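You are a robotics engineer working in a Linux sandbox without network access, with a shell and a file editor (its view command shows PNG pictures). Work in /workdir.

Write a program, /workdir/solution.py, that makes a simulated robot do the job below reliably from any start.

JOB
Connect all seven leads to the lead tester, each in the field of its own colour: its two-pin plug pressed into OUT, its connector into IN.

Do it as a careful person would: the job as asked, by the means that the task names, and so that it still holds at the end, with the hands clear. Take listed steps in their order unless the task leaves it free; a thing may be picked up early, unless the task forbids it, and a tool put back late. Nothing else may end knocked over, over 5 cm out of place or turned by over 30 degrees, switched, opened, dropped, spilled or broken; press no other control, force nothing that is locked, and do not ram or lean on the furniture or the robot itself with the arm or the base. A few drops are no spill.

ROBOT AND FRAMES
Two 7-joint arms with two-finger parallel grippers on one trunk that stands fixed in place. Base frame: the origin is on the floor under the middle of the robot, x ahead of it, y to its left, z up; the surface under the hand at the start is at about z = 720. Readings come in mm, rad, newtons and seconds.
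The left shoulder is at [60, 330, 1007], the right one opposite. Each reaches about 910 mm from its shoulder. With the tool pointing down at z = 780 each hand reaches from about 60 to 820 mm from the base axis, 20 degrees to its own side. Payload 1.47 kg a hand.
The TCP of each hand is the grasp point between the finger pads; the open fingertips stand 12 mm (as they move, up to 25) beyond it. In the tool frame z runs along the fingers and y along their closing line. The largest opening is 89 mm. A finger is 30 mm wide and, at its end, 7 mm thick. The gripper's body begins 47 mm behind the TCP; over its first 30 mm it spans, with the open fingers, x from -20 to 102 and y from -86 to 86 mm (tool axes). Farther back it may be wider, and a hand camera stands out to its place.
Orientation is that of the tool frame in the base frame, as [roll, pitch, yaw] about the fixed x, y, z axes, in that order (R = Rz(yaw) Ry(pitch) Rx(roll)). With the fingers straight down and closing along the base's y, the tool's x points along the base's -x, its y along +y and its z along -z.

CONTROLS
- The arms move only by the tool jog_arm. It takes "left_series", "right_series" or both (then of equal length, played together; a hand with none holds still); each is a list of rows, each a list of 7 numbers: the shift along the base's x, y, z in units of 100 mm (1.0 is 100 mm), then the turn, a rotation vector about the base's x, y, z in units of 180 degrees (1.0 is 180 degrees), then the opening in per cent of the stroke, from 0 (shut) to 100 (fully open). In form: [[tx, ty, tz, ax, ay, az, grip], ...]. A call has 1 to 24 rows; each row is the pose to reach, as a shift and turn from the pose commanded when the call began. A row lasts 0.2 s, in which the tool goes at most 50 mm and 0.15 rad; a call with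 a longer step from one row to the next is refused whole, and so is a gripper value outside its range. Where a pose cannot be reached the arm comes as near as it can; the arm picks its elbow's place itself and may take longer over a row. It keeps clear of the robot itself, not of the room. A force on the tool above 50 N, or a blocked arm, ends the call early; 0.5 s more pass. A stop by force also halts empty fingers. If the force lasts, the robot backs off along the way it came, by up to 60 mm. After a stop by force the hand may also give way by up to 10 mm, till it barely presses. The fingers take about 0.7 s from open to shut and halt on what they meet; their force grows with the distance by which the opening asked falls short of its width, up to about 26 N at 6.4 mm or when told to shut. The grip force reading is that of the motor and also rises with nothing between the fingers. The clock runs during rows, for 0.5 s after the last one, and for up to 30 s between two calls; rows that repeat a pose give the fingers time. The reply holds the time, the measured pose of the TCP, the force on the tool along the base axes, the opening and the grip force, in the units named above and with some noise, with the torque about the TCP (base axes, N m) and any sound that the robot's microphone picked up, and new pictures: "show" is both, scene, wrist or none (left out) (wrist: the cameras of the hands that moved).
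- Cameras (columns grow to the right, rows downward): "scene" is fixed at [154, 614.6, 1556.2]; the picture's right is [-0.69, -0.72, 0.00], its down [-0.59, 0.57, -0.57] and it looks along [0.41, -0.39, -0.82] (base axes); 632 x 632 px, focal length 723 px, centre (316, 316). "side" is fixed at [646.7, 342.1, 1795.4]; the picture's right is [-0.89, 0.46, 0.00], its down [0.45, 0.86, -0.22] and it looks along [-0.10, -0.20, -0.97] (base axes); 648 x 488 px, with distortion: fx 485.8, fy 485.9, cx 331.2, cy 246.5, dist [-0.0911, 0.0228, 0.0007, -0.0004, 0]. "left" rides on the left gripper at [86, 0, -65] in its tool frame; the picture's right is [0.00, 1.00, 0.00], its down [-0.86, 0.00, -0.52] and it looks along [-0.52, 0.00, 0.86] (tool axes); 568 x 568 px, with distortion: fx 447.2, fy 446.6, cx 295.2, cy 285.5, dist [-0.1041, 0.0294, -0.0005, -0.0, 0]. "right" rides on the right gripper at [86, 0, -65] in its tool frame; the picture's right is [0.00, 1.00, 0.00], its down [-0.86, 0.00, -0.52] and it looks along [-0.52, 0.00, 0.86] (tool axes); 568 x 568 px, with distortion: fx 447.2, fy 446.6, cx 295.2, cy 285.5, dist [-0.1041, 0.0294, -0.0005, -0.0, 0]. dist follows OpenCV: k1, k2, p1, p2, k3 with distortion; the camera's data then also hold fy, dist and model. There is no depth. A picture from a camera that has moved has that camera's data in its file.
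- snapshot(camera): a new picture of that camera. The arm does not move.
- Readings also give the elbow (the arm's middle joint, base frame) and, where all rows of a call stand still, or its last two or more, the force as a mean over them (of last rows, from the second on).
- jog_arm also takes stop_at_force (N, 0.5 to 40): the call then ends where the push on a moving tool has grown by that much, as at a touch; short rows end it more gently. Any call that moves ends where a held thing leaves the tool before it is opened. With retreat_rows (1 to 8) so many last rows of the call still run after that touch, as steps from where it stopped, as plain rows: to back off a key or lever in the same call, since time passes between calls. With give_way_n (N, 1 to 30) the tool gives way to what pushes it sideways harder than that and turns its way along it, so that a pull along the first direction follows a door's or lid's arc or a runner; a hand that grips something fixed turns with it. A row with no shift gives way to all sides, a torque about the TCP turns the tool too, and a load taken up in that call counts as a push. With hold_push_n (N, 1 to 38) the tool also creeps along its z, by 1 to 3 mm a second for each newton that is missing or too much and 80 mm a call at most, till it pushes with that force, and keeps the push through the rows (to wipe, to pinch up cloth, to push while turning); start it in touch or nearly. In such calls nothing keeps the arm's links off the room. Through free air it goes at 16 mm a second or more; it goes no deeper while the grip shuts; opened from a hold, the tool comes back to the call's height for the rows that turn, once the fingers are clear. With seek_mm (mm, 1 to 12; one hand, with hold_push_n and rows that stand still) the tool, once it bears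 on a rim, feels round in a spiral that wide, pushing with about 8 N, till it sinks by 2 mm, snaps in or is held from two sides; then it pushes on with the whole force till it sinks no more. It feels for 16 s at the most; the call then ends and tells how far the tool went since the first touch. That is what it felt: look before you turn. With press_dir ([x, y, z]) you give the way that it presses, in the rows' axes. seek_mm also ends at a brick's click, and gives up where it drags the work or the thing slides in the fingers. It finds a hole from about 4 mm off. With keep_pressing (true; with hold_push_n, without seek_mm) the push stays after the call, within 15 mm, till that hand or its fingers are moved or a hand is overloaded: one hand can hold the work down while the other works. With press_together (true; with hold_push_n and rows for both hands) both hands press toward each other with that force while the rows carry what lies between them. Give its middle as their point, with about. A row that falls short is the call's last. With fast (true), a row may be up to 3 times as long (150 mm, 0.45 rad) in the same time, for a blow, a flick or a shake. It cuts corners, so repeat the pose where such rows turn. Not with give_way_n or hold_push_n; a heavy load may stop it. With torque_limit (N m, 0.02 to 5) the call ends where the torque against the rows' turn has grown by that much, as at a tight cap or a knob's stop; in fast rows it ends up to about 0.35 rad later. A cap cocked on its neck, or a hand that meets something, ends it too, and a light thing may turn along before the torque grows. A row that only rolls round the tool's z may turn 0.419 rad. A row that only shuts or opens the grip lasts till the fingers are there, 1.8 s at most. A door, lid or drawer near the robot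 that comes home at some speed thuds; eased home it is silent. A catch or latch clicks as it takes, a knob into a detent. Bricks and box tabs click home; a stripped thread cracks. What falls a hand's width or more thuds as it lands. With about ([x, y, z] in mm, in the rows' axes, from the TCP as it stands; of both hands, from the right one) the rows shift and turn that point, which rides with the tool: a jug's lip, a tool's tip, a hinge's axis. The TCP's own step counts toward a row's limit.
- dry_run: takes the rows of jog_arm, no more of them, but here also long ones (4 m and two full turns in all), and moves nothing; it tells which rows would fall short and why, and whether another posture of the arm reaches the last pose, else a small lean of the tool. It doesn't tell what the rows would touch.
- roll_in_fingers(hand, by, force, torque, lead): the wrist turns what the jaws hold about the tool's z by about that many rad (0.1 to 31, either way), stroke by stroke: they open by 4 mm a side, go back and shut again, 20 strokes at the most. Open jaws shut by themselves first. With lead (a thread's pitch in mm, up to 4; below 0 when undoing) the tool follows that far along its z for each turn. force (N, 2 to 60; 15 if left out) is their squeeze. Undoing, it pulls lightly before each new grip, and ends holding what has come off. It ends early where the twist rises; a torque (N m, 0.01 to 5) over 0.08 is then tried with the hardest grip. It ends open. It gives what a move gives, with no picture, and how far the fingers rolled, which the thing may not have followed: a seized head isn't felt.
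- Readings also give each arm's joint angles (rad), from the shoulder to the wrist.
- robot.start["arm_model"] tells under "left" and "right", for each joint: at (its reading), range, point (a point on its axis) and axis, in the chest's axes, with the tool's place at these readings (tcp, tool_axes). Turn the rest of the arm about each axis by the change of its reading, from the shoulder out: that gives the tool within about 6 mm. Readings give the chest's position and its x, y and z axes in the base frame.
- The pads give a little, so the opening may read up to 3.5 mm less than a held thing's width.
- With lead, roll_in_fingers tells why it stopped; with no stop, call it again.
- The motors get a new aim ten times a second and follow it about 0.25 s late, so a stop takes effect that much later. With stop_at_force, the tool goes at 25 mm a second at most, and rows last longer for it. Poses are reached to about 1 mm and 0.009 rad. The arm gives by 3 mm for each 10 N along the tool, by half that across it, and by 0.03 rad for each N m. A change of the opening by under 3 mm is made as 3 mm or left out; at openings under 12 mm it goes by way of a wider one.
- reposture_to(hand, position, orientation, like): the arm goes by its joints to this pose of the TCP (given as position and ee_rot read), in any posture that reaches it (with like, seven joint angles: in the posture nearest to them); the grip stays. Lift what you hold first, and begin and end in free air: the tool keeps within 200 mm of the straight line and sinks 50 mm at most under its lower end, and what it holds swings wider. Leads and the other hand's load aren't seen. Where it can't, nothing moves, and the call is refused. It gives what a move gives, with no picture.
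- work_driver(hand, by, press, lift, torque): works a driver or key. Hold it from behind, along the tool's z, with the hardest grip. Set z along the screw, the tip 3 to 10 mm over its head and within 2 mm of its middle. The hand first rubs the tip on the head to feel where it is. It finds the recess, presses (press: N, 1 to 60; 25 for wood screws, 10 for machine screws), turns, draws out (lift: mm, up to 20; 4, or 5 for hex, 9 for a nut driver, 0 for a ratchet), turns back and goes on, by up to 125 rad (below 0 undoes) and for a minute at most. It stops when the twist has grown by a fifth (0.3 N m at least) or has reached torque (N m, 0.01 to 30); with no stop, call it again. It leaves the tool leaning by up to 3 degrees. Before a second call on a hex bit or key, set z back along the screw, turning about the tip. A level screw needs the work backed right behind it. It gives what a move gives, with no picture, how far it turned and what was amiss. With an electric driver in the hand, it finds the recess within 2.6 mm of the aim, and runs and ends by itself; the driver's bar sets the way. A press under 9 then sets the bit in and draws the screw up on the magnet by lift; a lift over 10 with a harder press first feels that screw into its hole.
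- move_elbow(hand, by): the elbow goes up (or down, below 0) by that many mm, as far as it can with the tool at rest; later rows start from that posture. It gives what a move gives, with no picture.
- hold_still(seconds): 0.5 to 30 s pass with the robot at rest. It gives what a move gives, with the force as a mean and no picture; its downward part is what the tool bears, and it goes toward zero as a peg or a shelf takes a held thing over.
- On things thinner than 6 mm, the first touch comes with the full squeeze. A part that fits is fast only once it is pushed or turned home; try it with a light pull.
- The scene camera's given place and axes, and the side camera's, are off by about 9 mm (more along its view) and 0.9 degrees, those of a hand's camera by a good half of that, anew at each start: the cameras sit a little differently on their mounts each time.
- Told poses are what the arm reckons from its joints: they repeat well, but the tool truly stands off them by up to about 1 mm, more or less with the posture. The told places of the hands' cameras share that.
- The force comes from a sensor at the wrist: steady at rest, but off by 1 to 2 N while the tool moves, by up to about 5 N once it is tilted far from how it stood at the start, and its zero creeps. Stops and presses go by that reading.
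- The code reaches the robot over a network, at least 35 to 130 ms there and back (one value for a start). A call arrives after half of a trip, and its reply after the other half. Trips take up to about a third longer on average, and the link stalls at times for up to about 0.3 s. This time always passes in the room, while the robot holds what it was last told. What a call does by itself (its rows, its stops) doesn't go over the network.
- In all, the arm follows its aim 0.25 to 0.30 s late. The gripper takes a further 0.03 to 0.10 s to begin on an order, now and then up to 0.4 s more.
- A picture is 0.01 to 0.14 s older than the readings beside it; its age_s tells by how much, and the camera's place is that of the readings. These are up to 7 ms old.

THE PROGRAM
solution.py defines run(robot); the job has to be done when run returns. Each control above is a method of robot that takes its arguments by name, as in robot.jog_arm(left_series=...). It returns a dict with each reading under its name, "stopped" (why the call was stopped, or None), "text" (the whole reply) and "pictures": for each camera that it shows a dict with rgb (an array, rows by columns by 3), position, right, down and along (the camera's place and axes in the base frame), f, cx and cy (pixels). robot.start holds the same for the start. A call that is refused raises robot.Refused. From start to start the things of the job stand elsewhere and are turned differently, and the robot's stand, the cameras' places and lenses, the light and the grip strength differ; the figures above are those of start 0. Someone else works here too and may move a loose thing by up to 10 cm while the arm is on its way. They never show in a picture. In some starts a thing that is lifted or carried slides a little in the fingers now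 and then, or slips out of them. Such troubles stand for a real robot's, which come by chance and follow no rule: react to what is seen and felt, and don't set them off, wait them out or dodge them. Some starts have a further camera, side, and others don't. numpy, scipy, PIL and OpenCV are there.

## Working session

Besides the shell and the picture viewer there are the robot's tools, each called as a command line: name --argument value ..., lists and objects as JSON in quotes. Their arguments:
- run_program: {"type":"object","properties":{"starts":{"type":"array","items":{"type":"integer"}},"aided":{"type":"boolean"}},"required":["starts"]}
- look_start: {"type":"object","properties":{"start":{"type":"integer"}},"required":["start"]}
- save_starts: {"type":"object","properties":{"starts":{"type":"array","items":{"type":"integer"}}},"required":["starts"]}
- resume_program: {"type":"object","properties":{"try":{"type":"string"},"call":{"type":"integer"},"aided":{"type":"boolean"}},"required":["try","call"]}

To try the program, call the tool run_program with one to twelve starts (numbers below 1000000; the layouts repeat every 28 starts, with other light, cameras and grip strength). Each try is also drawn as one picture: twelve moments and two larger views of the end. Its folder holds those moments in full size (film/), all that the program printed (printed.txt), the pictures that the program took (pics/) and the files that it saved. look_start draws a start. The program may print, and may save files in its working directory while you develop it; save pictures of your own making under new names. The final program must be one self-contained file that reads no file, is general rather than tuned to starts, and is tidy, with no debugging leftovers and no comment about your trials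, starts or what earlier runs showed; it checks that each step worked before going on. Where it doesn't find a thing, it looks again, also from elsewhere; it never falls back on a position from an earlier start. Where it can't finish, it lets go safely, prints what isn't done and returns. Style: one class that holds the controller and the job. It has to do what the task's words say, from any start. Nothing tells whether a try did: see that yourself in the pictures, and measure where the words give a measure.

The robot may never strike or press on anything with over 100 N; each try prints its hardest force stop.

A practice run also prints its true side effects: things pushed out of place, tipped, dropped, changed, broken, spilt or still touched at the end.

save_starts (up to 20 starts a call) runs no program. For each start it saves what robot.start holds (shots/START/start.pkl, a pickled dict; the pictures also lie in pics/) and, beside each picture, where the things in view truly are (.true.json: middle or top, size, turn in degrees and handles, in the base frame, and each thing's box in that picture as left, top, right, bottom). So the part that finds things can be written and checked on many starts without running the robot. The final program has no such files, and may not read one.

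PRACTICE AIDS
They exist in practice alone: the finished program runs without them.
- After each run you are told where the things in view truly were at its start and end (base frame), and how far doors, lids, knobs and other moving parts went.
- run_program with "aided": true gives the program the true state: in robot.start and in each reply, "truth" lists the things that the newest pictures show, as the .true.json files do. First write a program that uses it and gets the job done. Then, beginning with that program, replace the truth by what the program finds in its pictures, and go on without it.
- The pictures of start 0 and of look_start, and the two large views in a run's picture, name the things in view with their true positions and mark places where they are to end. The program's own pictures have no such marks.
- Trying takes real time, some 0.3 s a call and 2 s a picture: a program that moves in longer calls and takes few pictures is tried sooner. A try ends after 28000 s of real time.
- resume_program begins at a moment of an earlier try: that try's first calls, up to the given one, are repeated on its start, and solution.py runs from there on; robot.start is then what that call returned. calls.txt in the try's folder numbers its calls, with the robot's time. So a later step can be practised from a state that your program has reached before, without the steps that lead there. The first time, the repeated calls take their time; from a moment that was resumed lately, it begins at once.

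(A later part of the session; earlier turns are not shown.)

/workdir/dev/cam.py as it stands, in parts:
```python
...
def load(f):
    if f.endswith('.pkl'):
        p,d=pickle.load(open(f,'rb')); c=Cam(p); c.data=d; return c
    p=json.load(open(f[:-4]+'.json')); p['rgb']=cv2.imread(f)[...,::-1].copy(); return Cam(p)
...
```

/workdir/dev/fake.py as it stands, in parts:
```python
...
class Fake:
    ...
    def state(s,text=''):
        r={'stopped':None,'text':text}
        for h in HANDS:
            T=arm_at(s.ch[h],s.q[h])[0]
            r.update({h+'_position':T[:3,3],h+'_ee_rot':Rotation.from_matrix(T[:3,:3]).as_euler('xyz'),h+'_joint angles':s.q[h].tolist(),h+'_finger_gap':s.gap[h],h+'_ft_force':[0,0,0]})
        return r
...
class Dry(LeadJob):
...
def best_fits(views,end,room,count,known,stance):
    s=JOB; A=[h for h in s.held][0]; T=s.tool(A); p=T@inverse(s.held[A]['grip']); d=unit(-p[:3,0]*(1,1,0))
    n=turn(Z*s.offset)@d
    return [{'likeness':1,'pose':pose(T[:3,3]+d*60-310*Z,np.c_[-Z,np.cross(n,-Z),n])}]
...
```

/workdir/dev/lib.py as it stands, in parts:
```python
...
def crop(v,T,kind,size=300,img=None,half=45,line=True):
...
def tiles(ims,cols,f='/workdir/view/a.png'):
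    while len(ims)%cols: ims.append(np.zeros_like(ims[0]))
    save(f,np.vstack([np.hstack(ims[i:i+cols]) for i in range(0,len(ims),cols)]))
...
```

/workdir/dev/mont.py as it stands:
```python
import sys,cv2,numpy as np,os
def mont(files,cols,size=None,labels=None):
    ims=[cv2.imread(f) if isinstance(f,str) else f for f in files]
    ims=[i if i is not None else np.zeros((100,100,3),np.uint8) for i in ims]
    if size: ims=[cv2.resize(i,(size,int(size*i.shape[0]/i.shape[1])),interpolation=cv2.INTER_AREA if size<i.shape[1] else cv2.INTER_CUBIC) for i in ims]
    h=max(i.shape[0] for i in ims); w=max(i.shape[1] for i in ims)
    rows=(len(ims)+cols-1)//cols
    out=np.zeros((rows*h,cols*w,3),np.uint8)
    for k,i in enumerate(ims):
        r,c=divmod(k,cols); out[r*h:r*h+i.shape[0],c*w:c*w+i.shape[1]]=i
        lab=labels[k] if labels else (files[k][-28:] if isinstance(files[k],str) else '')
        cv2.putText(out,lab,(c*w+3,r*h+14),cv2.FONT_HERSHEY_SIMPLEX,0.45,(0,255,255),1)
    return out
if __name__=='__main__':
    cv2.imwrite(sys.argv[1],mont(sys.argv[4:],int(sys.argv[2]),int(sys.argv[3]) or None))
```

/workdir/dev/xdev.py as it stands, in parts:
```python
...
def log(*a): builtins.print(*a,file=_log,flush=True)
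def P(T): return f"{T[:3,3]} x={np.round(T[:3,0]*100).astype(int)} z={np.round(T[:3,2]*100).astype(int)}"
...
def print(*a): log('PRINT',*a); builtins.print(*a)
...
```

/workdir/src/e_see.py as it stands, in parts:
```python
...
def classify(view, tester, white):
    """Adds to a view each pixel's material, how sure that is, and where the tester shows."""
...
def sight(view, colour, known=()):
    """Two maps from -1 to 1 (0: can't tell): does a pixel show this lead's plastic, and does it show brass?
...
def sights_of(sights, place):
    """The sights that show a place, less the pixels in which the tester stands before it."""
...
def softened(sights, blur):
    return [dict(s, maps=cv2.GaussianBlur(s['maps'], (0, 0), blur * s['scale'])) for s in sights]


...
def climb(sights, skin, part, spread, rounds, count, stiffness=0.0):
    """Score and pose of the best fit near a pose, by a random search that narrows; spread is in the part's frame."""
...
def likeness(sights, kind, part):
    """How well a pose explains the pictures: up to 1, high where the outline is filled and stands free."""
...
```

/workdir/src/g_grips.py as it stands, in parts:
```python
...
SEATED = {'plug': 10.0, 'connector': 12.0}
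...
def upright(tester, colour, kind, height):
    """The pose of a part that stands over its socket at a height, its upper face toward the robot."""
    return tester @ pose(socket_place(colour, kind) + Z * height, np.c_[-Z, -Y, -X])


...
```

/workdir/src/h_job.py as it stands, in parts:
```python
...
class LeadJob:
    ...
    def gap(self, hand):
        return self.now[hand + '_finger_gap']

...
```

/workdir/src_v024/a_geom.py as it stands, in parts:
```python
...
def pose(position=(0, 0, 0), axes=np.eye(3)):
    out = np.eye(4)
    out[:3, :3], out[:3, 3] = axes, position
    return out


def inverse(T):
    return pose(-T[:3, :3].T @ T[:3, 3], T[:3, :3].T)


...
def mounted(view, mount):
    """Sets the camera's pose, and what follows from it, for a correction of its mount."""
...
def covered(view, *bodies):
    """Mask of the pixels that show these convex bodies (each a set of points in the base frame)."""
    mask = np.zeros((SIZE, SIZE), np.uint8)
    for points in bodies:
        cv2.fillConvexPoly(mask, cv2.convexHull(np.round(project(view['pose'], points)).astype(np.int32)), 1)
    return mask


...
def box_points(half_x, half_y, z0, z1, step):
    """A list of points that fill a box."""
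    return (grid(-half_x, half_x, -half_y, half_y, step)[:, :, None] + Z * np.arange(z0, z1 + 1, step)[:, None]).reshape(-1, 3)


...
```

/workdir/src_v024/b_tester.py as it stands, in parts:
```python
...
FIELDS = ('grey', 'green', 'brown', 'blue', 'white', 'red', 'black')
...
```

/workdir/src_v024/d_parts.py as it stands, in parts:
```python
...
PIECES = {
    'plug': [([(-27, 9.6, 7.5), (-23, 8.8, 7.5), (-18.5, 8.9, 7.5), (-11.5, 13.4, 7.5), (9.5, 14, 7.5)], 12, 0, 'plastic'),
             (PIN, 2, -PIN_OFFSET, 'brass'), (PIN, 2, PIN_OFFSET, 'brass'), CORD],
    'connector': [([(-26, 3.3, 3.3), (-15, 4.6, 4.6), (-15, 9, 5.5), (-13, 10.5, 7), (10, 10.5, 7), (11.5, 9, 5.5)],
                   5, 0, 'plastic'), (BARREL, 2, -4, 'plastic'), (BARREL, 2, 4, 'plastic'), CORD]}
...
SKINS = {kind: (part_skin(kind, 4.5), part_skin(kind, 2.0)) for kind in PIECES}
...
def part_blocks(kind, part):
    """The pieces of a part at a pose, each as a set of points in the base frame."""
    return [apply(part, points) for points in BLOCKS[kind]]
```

```bash
cd /workdir; sed -n 70,110p dev/fake.py; cat >> dev/fake.py <<'E'
E
cat > dev/at.py <<'E'
exec(open('/workdir/dev/fake.py').read().split("if __name__")[0])
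import re
def at(t,s,n,upto=None):
    """the job as at state n of a try, joints as after call upto"""
    d=f'/workdir/runs/{t}_start{s}'; st=pickle.load(open(f"/workdir/shots/{s%28}/start.pkl",'rb'))
    j=Dry(Fake(st)); vars(j).update(pickle.load(open(f'{d}/state{n:03d}.pkl','rb'))); j.txt=''
    for l in open(d+'/log.txt'):
        m=re.match(r'\s+#(\d+) \w+ (\w) n=.* gap=(\S+) q=(\[.*?\])',l)
        if m and int(m[1])<=(upto or n):
            h={'l':'left','r':'right'}[m[2]]; j.robot.q[h]=np.array(eval(m[4])); j.robot.gap[h]=j.robot.width[h]=float(m[3])
    j.now=j.robot.state(); return j
E
grep -n "STATE 47[0-9]" runs/025_start0/log.txt runs/025_start1/log.txt; grep "STATE 27" runs/025_start1/log.txt;  Q=1 python3 dev/sg.py 025 0 459 477; Q=1 python3 dev/sg.py 025 1 259 277
```

```text
        j.connect(c)
        if j.free_ends(c): j.txt+=' FAILED'; j.seated|={(c,k) for k in PIECES}
        if j.robot.trouble: j.txt+=f' TROUBLE {j.robot.trouble[0]}'; j.robot.trouble=[]
        out.append(j.txt+(f' {time.time()-t:.0f}s' if time.time()-t>6 else ''))
    return ' | '.join(out)
exec(open('/workdir/dev/why.py').read())
if __name__=='__main__':
    for d,n in (('016_start0',36),('016_start1',37),('016_start2',37),('016_start3',37)): print(d,play(dry(d,n)))
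runs/025_start0/log.txt:567:STATE 476
runs/025_start0/log.txt:569:STATE 476
runs/025_start1/log.txt:579:STATE 478
STATE 275
STATE 275
 459r(373,55,825)F2,-1,-3g21.6q-0.13,0.35,1.09,2.43,-1.92,0.63,-0.81
>gather 460l(418,91,1085)g28.1q-0.26,-0.23,0.75,1.88,0.16,1.44,-0.04 461l(418,89,1078)q-0.02,-0.18,0.56,1.89,0.10,1.42,-1.77 462l(381,110,990)q0.01,-0.33,0.53,2.26,0.18,1.18,-2.41 463l(380,110,930)q0.02,-0.27,0.56,2.40,0.17,0.98,-2.38 464movl(380,110,930)q0.02,-0.27,0.55,2.40,0.17,0.98,-2.38 465movr(394,-110,929)q-1.61,0.30,2.24,2.35,-0.29,1.01,-2.03 466l(465,131,894)q-0.31,-0.23,0.81,2.61,-0.46,0.28,-2.13 467LOOKl P[485,133,872] y94 t1 C[545,-94,907] y74 t42; 468l(546,136,831)q-0.60,0.41,1.01,2.29,-1.41,0.52,-1.55
>press_in left 469LOOKl P[565,139,809] y94 t1 C[545,-94,907] y74 t42; 470l(545,136,829)q-0.59,0.41,1.00,2.29,-1.45,0.52,-1.51 471l(544,135,805)q-0.51,0.46,0.92,2.29,-1.68,0.53,-1.30 «the left tool went since the first touch: [-0.6, -0.3, -13.5] heard: snap row 2 (left hand): it sank and bears again, or is held f» 472l(544,135,805)g36.9q-0.51,0.46,0.92,2.29,-1.68,0.53,-1.30 473l(514,134,850)q-0.62,0.20,1.04,2.41,-1.42,0.40,-1.43 474l(514,133,850)q-0.62,0.20,1.04,2.41,-1.42,0.40,-1.43 475l(513,134,1020)q-0.20,-0.33,0.65,2.37,-0.18,0.53,-2.47 476repl(202,418,1121)q-0.56,-1.06,0.00,2.35,0.00,1.80,-2.00
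>put_down right 477r(380,126,773)F2,0,-3q-1.67,-0.59,2.46,2.16,1.87,0.82,-2.29
 259l(414,96,1091)g28.1q-0.26,-0.26,0.72,1.88,0.17,1.46,-0.08 260l(414,96,1083)q0.00,-0.22,0.52,1.91,0.10,1.43,-1.79 261l(375,110,1005)q0.05,-0.35,0.49,2.24,0.17,1.22,-2.39 262l(374,110,929)q0.07,-0.28,0.52,2.40,0.16,0.99,-2.37 263movl(375,110,930)q0.07,-0.28,0.52,2.40,0.16,0.99,-2.37 264movr(420,-110,930)g21.2q-1.81,0.16,2.39,2.28,-0.13,0.98,-2.20 265l(452,145,894)q-0.48,-0.41,1.02,2.70,-0.55,0.20,-1.84 266LOOKl P[471,149,872] y102 t1 C[562,-65,912] y73 t44; 267l(529,161,830)q-1.51,-0.50,1.86,2.51,-0.71,-0.09,-1.69
>press_in left 268LOOKl P[549,165,808] y102 t0 C[562,-65,912] y73 t44; 269l(530,161,830)q-1.53,-0.49,1.88,2.50,-0.71,-0.07,-1.70 270l(530,160,806)q-1.53,-0.68,1.89,2.52,-0.65,-0.24,-1.62 «the left tool went since the first touch: [-0.8, -0.1, -13.3] heard: snap row 2 (left hand): it sank and bears again, or is held f» 271l(530,160,806)g36.4q-1.53,-0.68,1.90,2.52,-0.65,-0.23,-1.62 272l(494,154,847)g36.9q-1.18,-0.53,1.61,2.63,-0.68,-0.09,-1.65 273l(495,154,847)F0,3,1q-1.18,-0.53,1.61,2.62,-0.68,-0.08,-1.64 274l(494,153,1031)q-0.17,-0.47,0.63,2.48,-0.33,0.50,-2.20 275repl(203,417,1121)q-0.56,-1.05,0.01,2.35,0.00,1.80,-2.00
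>put_down right 276r(372,127,773)q-1.85,-0.55,2.62,2.13,1.70,0.84,-2.33 277r(372,127,748)q-1.85,-0.62,2.63,2.10,1.76,0.86,-2.38 «row 3 (right hand): touch»
```

```bash
cd /workdir; grep -n "def straighten" -A12 src_v024/h_job.py; grep -h REFUSED runs/02[45]*/log.txt | cut -c1-220 | sed 's/#[0-9]*//' | sort | uniq -c | sort -rn | head; python3 - <<'E'
import pickle,numpy as np
np.set_printoptions(precision=2,suppress=True)
s=pickle.load(open('shots/0/start.pkl','rb')); m=s['arm_model']['left']
for k in m: print(k,np.array(m[k]).tolist())
E
cat dev/why.py; grep -h " mov " runs/025*/log.txt | sed -E 's/.*mov (.).*q=\[([^]]*)\].*/\1 \2/' | awk -F'[ ,]+' '{printf "%s(%.1f %.1f %.1f) ",$1,$2,$3,$4}'
```

```text
151:    def straighten(self, hand):
152-        """Brings the elbow over the line from the shoulder to the wrist; the tool keeps its pose."""
153-        posture = posture_near(self.chains[hand], SWIVELS[0], self.tool(hand))
154-        if posture is not None and abs(posture - self.joints(hand))[2] > 0.35 and abs(posture - self.joints(hand))[4:].max() < 2:
155-            self.reposture(hand, self.tool(hand), posture)
156-
157-    def is_out(self, hand):
158-        return distance(self.parked(hand), self.tool(hand))[0] > 15
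159-
160-    def park(self, hand):
161-        if self.is_out(hand) and hand not in self.held:
162-            self.rise(hand)
163-            if not self.reposture(hand, self.parked(hand), PARKED):
at [1.14633, -0.51487, -0.63303, 2.06525, -0.29688, 1.5057, -2.54417]
range [[-3.05433, 3.05433], [-2.02458, 2.05949], [-3.05433, 3.05433], [-0.05236, 3.15905], [-3.05433, 3.05433], [-1.65806, 3.10669], [-3.05433, 3.05433]]
point [[60.0, 330.0, 0.0], [60.0, 330.0, 0.0], [0.6, 461.5, 255.0], [44.1, 440.7, 275.9], [343.3, 264.4, 328.1], [343.3, 264.4, 328.1], [406.3, 221.7, 231.2]]
axis [[0.0, 0.0, -1.0], [0.9113, 0.4118, 0.0], [0.2028, -0.4487, -0.8704], [0.5228, 0.8012, -0.2913], [-0.8251, 0.5615, 0.0636], [0.5626, 0.8267, 0.0006], [-0.0016, 0.0003, 1.0]]
slides [False, False, False, False, False, False, False]
tcp [406.5, 221.6, 81.4]
tool_axes [[-1.0, 0.0002, -0.0016], [0.0002, 1.0, -0.0003], [0.0016, -0.0003, -1.0]]
WHY=[]
def rehearse(chain, joints, legs):
    start = arm_at(chain, joints)[0]
    for li,(targets, gap, obstacles) in enumerate(legs):
        for si,goal in enumerate(steps(start, targets)):
            before = joints
            joints, at, links = follow(chain, joints, goal)
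            if not has_arrived(chain, joints, at, goal): WHY.append(f'leg{li}.{si} reach {goal[:3,3].round()} q={joints.round(2).tolist()} err={np.abs(at-goal)[:3].max():.1f}'); return None
            if np.abs(joints - before).max() > 0.5: WHY.append(f'leg{li}.{si} jump {goal[:3,3].round()} q={joints.round(2).tolist()}'); return None
            balls=np.vstack([hand_at(goal, gap), link_balls(*links)])
            if clearance(balls, obstacles) < 0:
                k=int(np.argmin([clearance(balls,(obstacles[0][i:i+1],obstacles[1][i:i+1])) for i in range(len(obstacles[0]))]))
                b=int(np.argmin([clearance(balls[i:i+1],(obstacles[0][k:k+1],obstacles[1][k:k+1])) for i in range(len(balls))]))
                F=obstacles[0][k]; WHY.append(f'leg{li}.{si} touch {goal[:3,3].round()} block{k} at {(-F[:,:3].T@F[:,3]).round()} half {obstacles[1][k].round()} ball{b}/{len(balls)} {balls[b].round()} by {clearance(balls, obstacles):.1f}'); return None
        start = targets[-1]
    WHY.append('ok')
    return joints
l(-0.0 0.0 0.6) l(0.1 -0.2 0.4) r(-0.1 -0.1 0.6) l(0.2 0.0 0.4) r(-0.4 -0.1 0.9) l(0.0 -0.2 0.5) r(0.1 -0.0 0.5) l(-0.4 -0.1 1.0) l(0.0 -0.3 0.6) r(-1.6 0.3 2.2) l(-0.1 -0.0 0.7) l(0.1 -0.3 0.5) r(0.3 -0.0 0.4) r(1.1 -0.0 -0.5) l(0.2 -0.0 0.4) r(0.1 -0.2 0.5) r(0.1 -0.0 0.5) l(0.2 -0.2 0.4) l(1.3 -0.0 -0.7) l(0.1 -0.0 0.5) l(-0.5 -0.1 1.1) l(0.1 -0.3 0.5) l(-0.0 -0.0 0.6) r(-0.0 -0.1 0.6) l(0.2 -0.0 0.4) r(0.1 -0.1 0.5) l(-0.4 -0.0 1.0) l(0.1 -0.3 0.5) r(-1.8 0.2 2.4) l(0.1 -0.0 0.5) l(1.1 -0.0 -0.5) r(0.1 0.1 0.5) l(0.2 -0.3 0.4) r(0.2 -0.1 0.4) l(0.0 -0.0 0.6) l(0.1 -0.0 0.5) r(-0.2 -0.2 0.7) r(-0.2 0.1 0.8) r(1.8 0.2 -1.3) l(0.0 -0.3 0.5) l(0.1 -0.1 0.5) r(0.2 -0.3 0.4) l(0.3 -0.1 0.4) r(0.2 -0.3 0.4) l(-0.1 -0.1 0.7) r(0.5 -0.3 0.2) r(0.2 -0.1 0.4) r(0.1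 -0.1 0.5) l(0.1 0.1 0.5) l(0.1 0.1 0.5) r(-0.5 -0.2 1.0) l(0.1 -0.1 0.4) l(-0.0 -0.1 0.6) 
```

```bash
cd /workdir; Q=1 W=130 python3 dev/sg.py 025 1 869 914 | cut -c1-420;  python3 dev/sg.py 025 3 715 722
```

```text
 869LOOKr P[408,-59,733] y-160 t91 C[404,82,730] y-45 t76;
fitp (like=0.41 score=1111 [407.3 86.7 732.1] x=[72 69 4] z=[68 -72 9])
fitc ()
>recover
>aim plan(right plug pick [717.6 -24.9 746.4] x=[-4 50 87] z=[-7 86 -50] grip [-22. 0. 18.9] x=[50 0 87] z=[87 0 -50] w=28.0 cost= 871r(717,-25,816)q0.41,1.17,-0.49,1.02,1.56,1.45,-2.08 872LOOKr P[715,-4,727] y5 t90 C[767,-1,727] y5 t90; 873r(717,-25,771)g41.6q0.38,1.26,-0.46,0.95,1.57,1.42,-2.12 874r(718,-26,747)q0.36,1.32,-0.44,0.91,1.57,1.40,-2.13 875r(717,-25,747)g28.1q0.36,1.32,-0.44,0.91,1.57,1.40,-2.13 876r(46
>catch left 878movr(464,-59,1115)q1.80,0.16,-1.32,1.56,0.15,1.55,0.47 879repl(309,-41,1027)q0.72,-0.34,0.34,2.30,-0.19,0.87,-1.69 880l(310,-41,994)q0.71,-0.31,0.34,2.37,-0.21,0.78,-1.66 890LOOKr P[459,-59,1087] y-89 t30 C[381,-53,826] y83 t24; 891LOOKl
fitc (like=0.65 score=1039 [382.3 -51.9 826.1] x=[-3 -37 -93] z=[93 -35 11])
>present right <[382.3 -51.9 826.1] x=[-3 -37 -93] z=[93 -35 11]> 892r(492,-54,1094)q1.58,0.30,-1.22,1.51,0.28,1.53,0.21 893l(310,-42,994)q0.71,-0.31,0.35,2.37,-0.22,0.77,-1.65 899LOOKr P[486,-55,1066] y-81 t30 C[381,-53,826] y83 t24; 900LOOKl
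fitc (like=0.65 score=1094 [382. -52. 826.7] x=[-5 -37 -93] z=[89 -44 13])
>present right <[382. -52. 826.7] x=[-5 -37 -93] z=[89 -44 13]> 901r(516,-35,1072)q1.41,0.41,-1.08,1.43,0.36,1.52,-0.08 902l(309,-41,995)q0.71,-0.32,0.35,2.38,-0.22,0.78,-1.65 912LOOKr P[510,-37,1044] y-66 t30 C[444,-66,783] y108 t25; 913LOOKl
fitc (like=0.56 score=943 [445.1 -65.5 781.2] x=[7 -41 -91] z=[-10 -91 40]))
>present right <[445.1 -65.5 781.2] x=[7 -41 -91] z=[-10 -91 40]> 914r(385,14,1096)q1.65,-0.02,-0.82,1.69,-0.02,1.47,-1.07
<catch SETBACK its hanging end cannot be got at
>recover
>put_down right
 716LOOKr P[414,-70,785] y108 t6 C[483,-60,1084] y-90 t45; 717LOOKl
fitp (like=0.50 score=1317 [415.5 -69.3 785.3] x=[5 -3 -100] z=[-94 -33 -4]) 718l(358,-74,848)g58.0 719l(400,-70,806) 720l(400,-70,806)g30.0
>put_down left 721l(400,-70,806) 722l(410,-10,821)
```

```bash
cd /workdir; grep -n "def contrast" -A8 src/b_tester.py; cat >> dev/lib.py <<'E'
def lv(t,s,n):
    """the classified view n of a try"""
    f=glob.glob(f'/workdir/runs/{t}_start{s}/v{n:03d}_[lr].pkl')[0]; v=pickle.load(open(f,'rb'))
    mounted(v,inverse(v['told'])@v['pose']); v['name']=f'{s}:{n}'
    return classify(v,v['tester'],v['white'])
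def tr(v,colour,kind): return next((t for t in v['truth'] if t['name']==f'{colour} lead {kind}'),None)
def evim(v,colour,known=()):
    m=sight(v,colour,known)['maps']; im=np.zeros((640,640,3),np.uint8)
    im[...,1]=np.clip(m[...,0],0,1)*255; im[...,0]=np.clip(-m[...,0],0,1)*110; im[...,2]=np.clip(m[...,1],0,1)*255; return im
E
cat > dev/t1.py <<'E'
exec(open('/workdir/dev/lib.py').read())
ims=[]
for t,s,ns,c,k in (('025',2,(327,328,341,354),'white','plug'),('025',0,(1007,1008),'black','plug'),('025',3,(91,92,716,717),'grey','connector'),('025',0,(546,547),'white','connector')):
    for n in ns:
        if n>700 and s==3: c,k='red','plug'
        v=lv(t,s,n); T=tr(v,c,k); p=pose(T['centre'] if T else (423,61,807))
        ims+=[crop(v,p,k,200,line=False),crop(v,p,k,200,img=evim(v,c),line=False)]
tiles(ims,8)
E
python3 dev/t1.py
```

```text
41:def contrast(rgb):
42-    """Brightness and two colour differences, on a logarithmic scale."""
43-    r, g, b = np.moveaxis(np.log(rgb.astype(np.float32) + 12), -1, 0)
44-    return np.stack([(r + g + b) / 3, r - g, b - (r + g) / 2], -1)
45-
46-
47-def find_tester(views, step=3.0):
48-    """Rough pose of the tester and how well its panel matches (up to 1)."""
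49-    plane = grid(250, 980, -480, 640, step) + Z * (TABLE + TESTER_HEIGHT)
```

View /workdir/view/a.png

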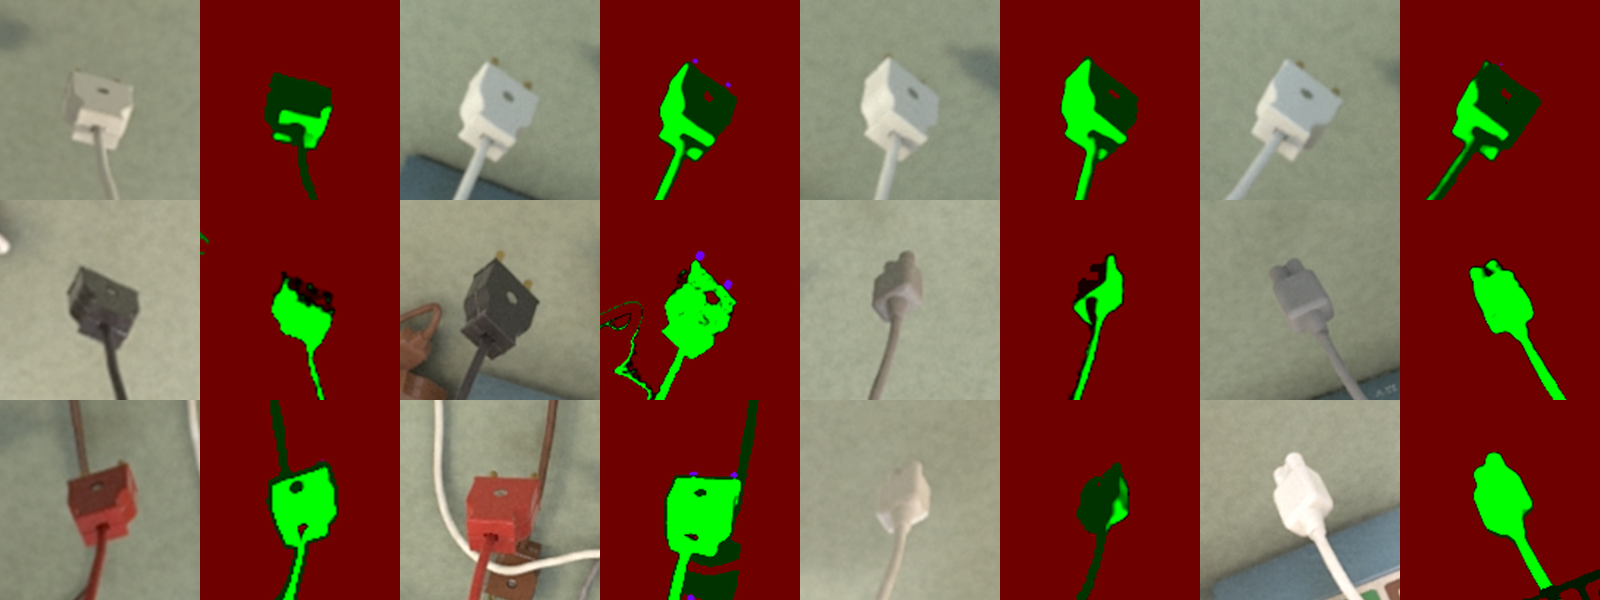

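```bash
cd /workdir; cat > dev/mkset.py <<'E'
# pairs of views that the program fitted, with what it knew
exec(open('/workdir/dev/lib.py').read())
import re
H=[];Ly=[]
for d in sorted(glob.glob('/workdir/runs/02[2-9]_start*')+glob.glob('/workdir/runs/0[3-9]*_start*')):
    t,s=os.path.basename(d).split('_start'); looks=[]; mode=None; seated=set()
    for l in open(d+'/log.txt'):
        m=re.match(r'\s+#(\d+) look',l)
        if m: looks.append(int(m[1]))
        if l.startswith('STATE'): st=int(l.split()[1])
        if l.startswith('>see_hanging'): mode='h'
        if l.startswith(('<see_hanging','>locate')): mode=None
        m=re.match(r"\s+fits (\d) \('(\w+)', '(\w+)'\)",l)
        if m and m[1]=='2':
            item=(t,int(s),tuple(looks[-2:]),m[2],m[3],st)
            if mode=='h': H.append(item)
            elif item[:4] not in [x[:4] for x in Ly]: Ly.append(item)
pickle.dump((H,Ly),open('/workdir/dev/sets.pkl','wb')); print(len(H),len(Ly))
from collections import Counter; print(Counter((h[3],h[4][0]) for h in H)); print(Counter(h[3] for h in Ly))
E
python3 dev/mkset.py; python3 - <<'E'
import pickle,glob
v=pickle.load(open('/workdir/runs/025_start2/v328_l.pkl','rb'))
for t in v['truth']:
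    if 'white' in t['name'] or 'lead' not in t['name'] or 'tester' in t['name']: print(t)
E
```

```text
232 284
Counter({('blue', 'c'): 31, ('white', 'p'): 29, ('grey', 'c'): 26, ('green', 'c'): 22, ('brown', 'c'): 22, ('grey', 'p'): 16, ('red', 'p'): 15, ('black', 'c'): 15, ('red', 'c'): 14, ('black', 'p'): 13, ('brown', 'p'): 12, ('white', 'c'): 7, ('green', 'p'): 6, ('blue', 'p'): 4})
Counter({'black': 71, 'brown': 57, 'white': 47, 'grey': 33, 'red': 31, 'blue': 30, 'green': 15})
{'name': 'white lead', 'centre': [354.0, -68.0, 980.0], 'corners': [[349.0, -52.0, 825.0], [342.0, -89.0, 988.0], [404.0, -60.0, 1103.0], [404.0, -60.0, 1103.0]], 'top_z': 1113.0}
{'name': 'white lead plug', 'centre': [351.0, -51.0, 793.0], 'size': [29.0, 15.0, 54.0], 'yaw': 73.0, 'tilt': 4, 'foot_top_z': [765.0, 821.0]}
{'name': 'white lead connector', 'centre': [422.0, -60.0, 1085.0], 'size': [21.0, 14.0, 52.0], 'yaw': -90.0, 'tilt': 46, 'foot_top_z': [1062.0, 1108.0]}
```

```bash
cd /workdir; cat > dev/th.py <<'E'
# hanging fits against the truth: th.py VARIANT [colours]
exec(open('/workdir/dev/lib.py').read())
from multiprocessing import Pool
import time
cv2.setNumThreads(1)
H,Ly=pickle.load(open('/workdir/dev/sets.pkl','rb'))
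def known_of(t,s,st,colour,views):
    S=pickle.load(open(f'/workdir/runs/{t}_start{s}/state{st:03d}.pkl','rb'))
    tools={v['hand']:v['tool'] for v in views}
    return S,([(k,upright(S['tester'],colour,k,SEATED[k])) for k in PIECES if (colour,k) in S['seated']]
            +[(h['end'][1],tools[hand]@inverse(h['grip'])) for hand,h in S['held'].items() if hand in tools])
def errs(P,T):
    x,z=P[:3,0],P[:3,2]; tilt=np.degrees(np.arccos(-x[2])); tt=T['tilt']
    az=(np.degrees(np.arctan2(z[1],z[0]))+90-T['yaw']+90)%180-90
    return np.r_[P[:3,3]-T['centre'],tilt-tt,az if tt<15 else np.nan]
def one(item):
    t,s,ns,c,k,st=item; views=[lv(t,s,n) for n in ns]
    T=tr(views[1],c,k) or tr(views[0],c,k)
    if T is None or T['centre'][2]<760: return None
    S,known=known_of(t,s,st,c,views); t0=time.time()
    room=box_points(110,130,-70,90,5)+np.array([T['centre'][0]+20,T['centre'][1]-15,810])
    r=method(views,(c,k),room,known)
    return item,T['tilt'],[(f['likeness'],errs(f['pose'],T),f['pose']) if f else (0,np.full(5,99.),None) for f in r],time.time()-t0
if __name__=='__main__':
    exec(open(f'/workdir/dev/{sys.argv[1]}.py').read())
    seen=set(); items=[]
    for h in H:
        if h[0]>=os.environ.get('FROM','024') and (len(sys.argv)<3 or h[3] in sys.argv[2]) and (h[0],h[1],h[5]) not in seen: seen.add((h[0],h[1],h[5])); items.append(h)
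    R=[r for r in Pool(2).map(one,items,1) if r]; pickle.dump(R,open('/tmp/R.pkl','wb'))
    for c in FIELDS:
      for k in PIECES:
        rs=[r for r in R if r[0][3:5]==(c,k)]
        if not rs: continue
        out=f'{c:6}{k[0]} n={len(rs):2}'
        for i in range(len(rs[0][2])):
            E=np.array([r[2][i][1] for r in rs]); L=np.array([r[2][i][0] for r in rs]); d=np.linalg.norm(E[:,:3],axis=1); ok=(d<6)&(np.abs(E[:,3])<25)
            out+=f" | bad {(~ok).sum()} low {(ok&(L<0.3)).sum()} pos {np.sqrt((d[ok]**2).mean()):.1f} tilt {np.sqrt((E[ok,3]**2).mean()):.1f} roll {np.sqrt(np.nanmean(np.append(E[ok,4],np.nan)**2)):.0f} like {np.median(L):.2f}"
        print(out)
    print('time',np.mean([r[3] for r in R]))
    for r in R:
        l,e,_=r[2][-1]
        if np.linalg.norm(e[:3])>4 or abs(e[3])>8 or l<0.35: print(r[0][:5],'tilt',r[1],f'like {l:.2f}',np.round(e))
E
cat > dev/m1.py <<'E'
from scipy.spatial import cKDTree
def outline(view,kind,part):
    blocks = list(zip(part_blocks(kind, part), PIECES[kind]))
    body, pins = (covered(view, *(block for block, piece in blocks if piece[3] == made_of)) > 0 for made_of in ('plastic', 'brass'))
    return body,pins,cv2.distanceTransform((~(body | pins)).astype(np.uint8), cv2.DIST_L2, 3)
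def adapted(s,kind,part):
    body,pins,away=outline(s['view'],kind,part); free=s['view']['blind']==0
    inside=(cv2.distanceTransform(body.astype(np.uint8),cv2.DIST_L2,3)>1.5*s['scale'])&free
    zone=(away<9*s['scale'])&free; ring=zone&(away>2.5*s['scale'])
    if min(inside.sum(),ring.sum())<40: return s
    col=cv2.transform(cv2.GaussianBlur(s['view']['rgb'].astype(np.float32),(0,0),0.8),np.array([[1/36,1/36,1/36],[1/4,-1/4,0],[-1/9,-1/9,2/9]]))
    near,far=(cKDTree(a[::max(len(a)//400,1)]).query(col[zone],k=[20])[0][:,0]+0.4 for a in (col[inside],col[ring]))
    maps=s['maps'].copy(); maps[zone,0]=np.clip(2*(far-near)/(far+near),-1,1)
    return dict(s,maps=maps)
def polish(sights,kind,part,n=2):
    for _ in range(n):
        ss=[adapted(s,kind,part) for s in sights_of(sights,part[:3,3])]
        score,part=climb(softened(ss,0.6),SKINS[kind][1],part,np.array((1,1,1,.15,.06,.06)),9,72)
    return {'pose':part,'score':score,'likeness':likeness(ss,kind,part)}
KIN0=KIN
KIN1={'black': {'grey': 0.9}, 'grey': {'white': 0.5, 'black': 0.5}, 'white': {'grey': 0.9}, 'green': {},
       'brown': {'red': 0.5, 'black': 0.0}, 'red': {'brown': 0.5}, 'blue': {}}
def method(views,end,room,known):
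    global KIN
    KIN=KIN0; a=best_fits(views,end,room,2,known,'hanging')[:1] or [None]
    KIN=KIN1; b=best_fits(views,end,room,2,known,'hanging')[:1] or [None]
    c=[polish([sight(v,end[0],known) for v in views],end[1],b[0]['pose'])] if b[0] else [None]
    return a+b+c
E
time python3 dev/th.py m1 2>&1 | grep -v Warn | tail -50
```

```text
  out+=f" | bad {(~ok).sum()} low {(ok&(L<0.3)).sum()} pos {np.sqrt((d[ok]**2).mean()):.1f} tilt {np.sqrt((E[ok,3]**2).mean()):.1f} roll {np.sqrt(np.nanmean(np.append(E[ok,4],np.nan)**2)):.0f} like {np.median(L):.2f}"
brown p n= 8 | bad 1 low 0 pos 1.5 tilt 1.7 roll 1 like 0.79 | bad 1 low 0 pos 1.4 tilt 2.1 roll 1 like 0.82 | bad 1 low 0 pos 1.4 tilt 1.1 roll 0 like 0.83
brown c n=15 | bad 5 low 0 pos 2.1 tilt 1.6 roll 16 like 0.71 | bad 5 low 0 pos 2.1 tilt 1.7 roll 16 like 0.72 | bad 5 low 0 pos 1.9 tilt 1.4 roll 9 like 0.78
blue  p n= 2 | bad 0 low 0 pos 2.5 tilt 7.5 roll nan like 0.82 | bad 0 low 0 pos 2.5 tilt 7.5 roll nan like 0.82 | bad 0 low 0 pos 2.6 tilt 8.1 roll nan like 0.78
blue  c n=15 | bad 2 low 0 pos 1.8 tilt 2.1 roll 10 like 0.75 | bad 2 low 0 pos 1.8 tilt 2.1 roll 10 like 0.75 | bad 2 low 0 pos 1.8 tilt 1.5 roll 8 like 0.81
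white p n=11 | bad 3 low 1 pos 2.6 tilt 7.0 roll 1 like 0.39 | bad 3 low 0 pos 3.1 tilt 10.6 roll 1 like 0.59 | bad 4 low 0 pos 2.8 tilt 6.0 roll 1 like 0.60
white c n= 3 | bad 1 low 0 pos 1.0 tilt 2.0 roll 10 like 0.56 | bad 1 low 0 pos 0.7 tilt 3.3 roll 10 like 0.61 | bad 1 low 0 pos 1.1 tilt 7.1 roll 8 like 0.71
red   p n= 6 | bad 1 low 0 pos 2.4 tilt 3.3 roll 3 like 0.73 | bad 1 low 0 pos 2.5 tilt 3.5 roll 3 like 0.71 | bad 1 low 0 pos 2.5 tilt 2.7 roll 2 like 0.77
red   c n= 8 | bad 0 low 0 pos 2.0 tilt 3.4 roll 9 like 0.77 | bad 0 low 0 pos 2.0 tilt 3.5 roll 7 like 0.77 | bad 0 low 0 pos 1.9 tilt 2.1 roll 8 like 0.81
black p n= 8 | bad 2 low 0 pos 3.4 tilt 5.5 roll 6 like 0.60 | bad 4 low 0 pos 2.6 tilt 2.7 roll 6 like 0.58 | bad 2 low 0 pos 2.5 tilt 6.9 roll 3 like 0.65
black c n= 7 | bad 1 low 0 pos 2.3 tilt 7.1 roll 23 like 0.59 | bad 1 low 0 pos 1.9 tilt 7.3 roll 23 like 0.60 | bad 1 low 0 pos 1.7 tilt 6.5 roll 11 like 0.74
time 4.499871233859694
('024', 0, (605, 606), 'blue', 'connector') tilt 79 like 0.81 [ 2.  1. -6.  7. nan]
('024', 1, (551, 552), 'brown', 'plug') tilt 160 like 0.00 [99. 99. 99. 99. 99.]
('024', 1, (615, 616), 'brown', 'connector') tilt 62 like 0.52 [  36.   27. -236.  -46.   nan]
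('024', 1, (733, 734), 'blue', 'plug') tilt 55 like 0.75 [ -1.   1.  -3. -11.  nan]
('024', 1, (1077, 1078), 'black', 'connector') tilt 22 like 0.57 [  0.   1.  -1. -11.  nan]
('024', 1, (1148, 1149), 'black', 'plug') tilt 127 like 0.14 [ -10.   -1.   -5. -105.   nan]
('024', 1, (1205, 1206), 'black', 'plug') tilt 114 like 0.52 [  1.   1.  -1. -16.  nan]
('024', 2, (383, 384), 'brown', 'connector') tilt 105 like 0.22 [ -41.  -37. -199.  -41.   nan]
('024', 2, (532, 533), 'blue', 'connector') tilt 83 like 0.38 [ -3.  -1. -14. -31.  nan]
('024', 2, (652, 653), 'white', 'connector') tilt 17 like 0.71 [ -1.  -1.   0. -10.  nan]
('024', 3, (704, 705), 'brown', 'connector') tilt 6 like 0.00 [99. 99. 99. 99. 99.]
('024', 3, (851, 852), 'white', 'plug') tilt 4 like 0.60 [ 90.  -8. -82.  86.  80.]
('024', 3, (1046, 1047), 'black', 'plug') tilt 4 like 0.56 [ 85. -15. -79.  83.  60.]
('025', 0, (315, 316), 'brown', 'connector') tilt 134 like 0.56 [  0.  -0.  -2. -88.  nan]
('025', 0, (350, 351), 'brown', 'connector') tilt 134 like 0.47 [  0.  -0.  -2. -88.  nan]
('025', 0, (599, 600), 'white', 'plug') tilt 122 like 0.39 [  5.  -1.  -3. -19.  nan]
('025', 0, (702, 703), 'white', 'plug') tilt 123 like 0.09 [  1.  11. -11. -90.  nan]
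('025', 0, (776, 777), 'white', 'plug') tilt 114 like 0.03 [  2.  11.  -9. -75.  nan]
('025', 0, (863, 864), 'white', 'plug') tilt 114 like 0.34 [  4.  -1.  -3. -16.  nan]
('025', 0, (1206, 1207), 'black', 'connector') tilt 57 like 0.57 [  1.  -0.  -1. -11.  nan]
('025', 1, (519, 520), 'white', 'connector') tilt 150 like 0.38 [  37.  -17.   95. -138.   nan]
('025', 1, (742, 743), 'red', 'plug') tilt 101 like 0.32 [  6.   2.  -6. -22.  nan]
('025', 2, (585, 586), 'black', 'connector') tilt 54 like 0.00 [99. 99. 99. 99. 99.]
('025', 3, (749, 750), 'red', 'plug') tilt 42 like 0.82 [ 3.  1. -3. -3. nan]
('025', 3, (866, 867), 'black', 'plug') tilt 37 like 0.74 [ 3.  0. -3. -3. nan]
real	3m26.033s
user	6m38.132s
sys	0m3.049s
```

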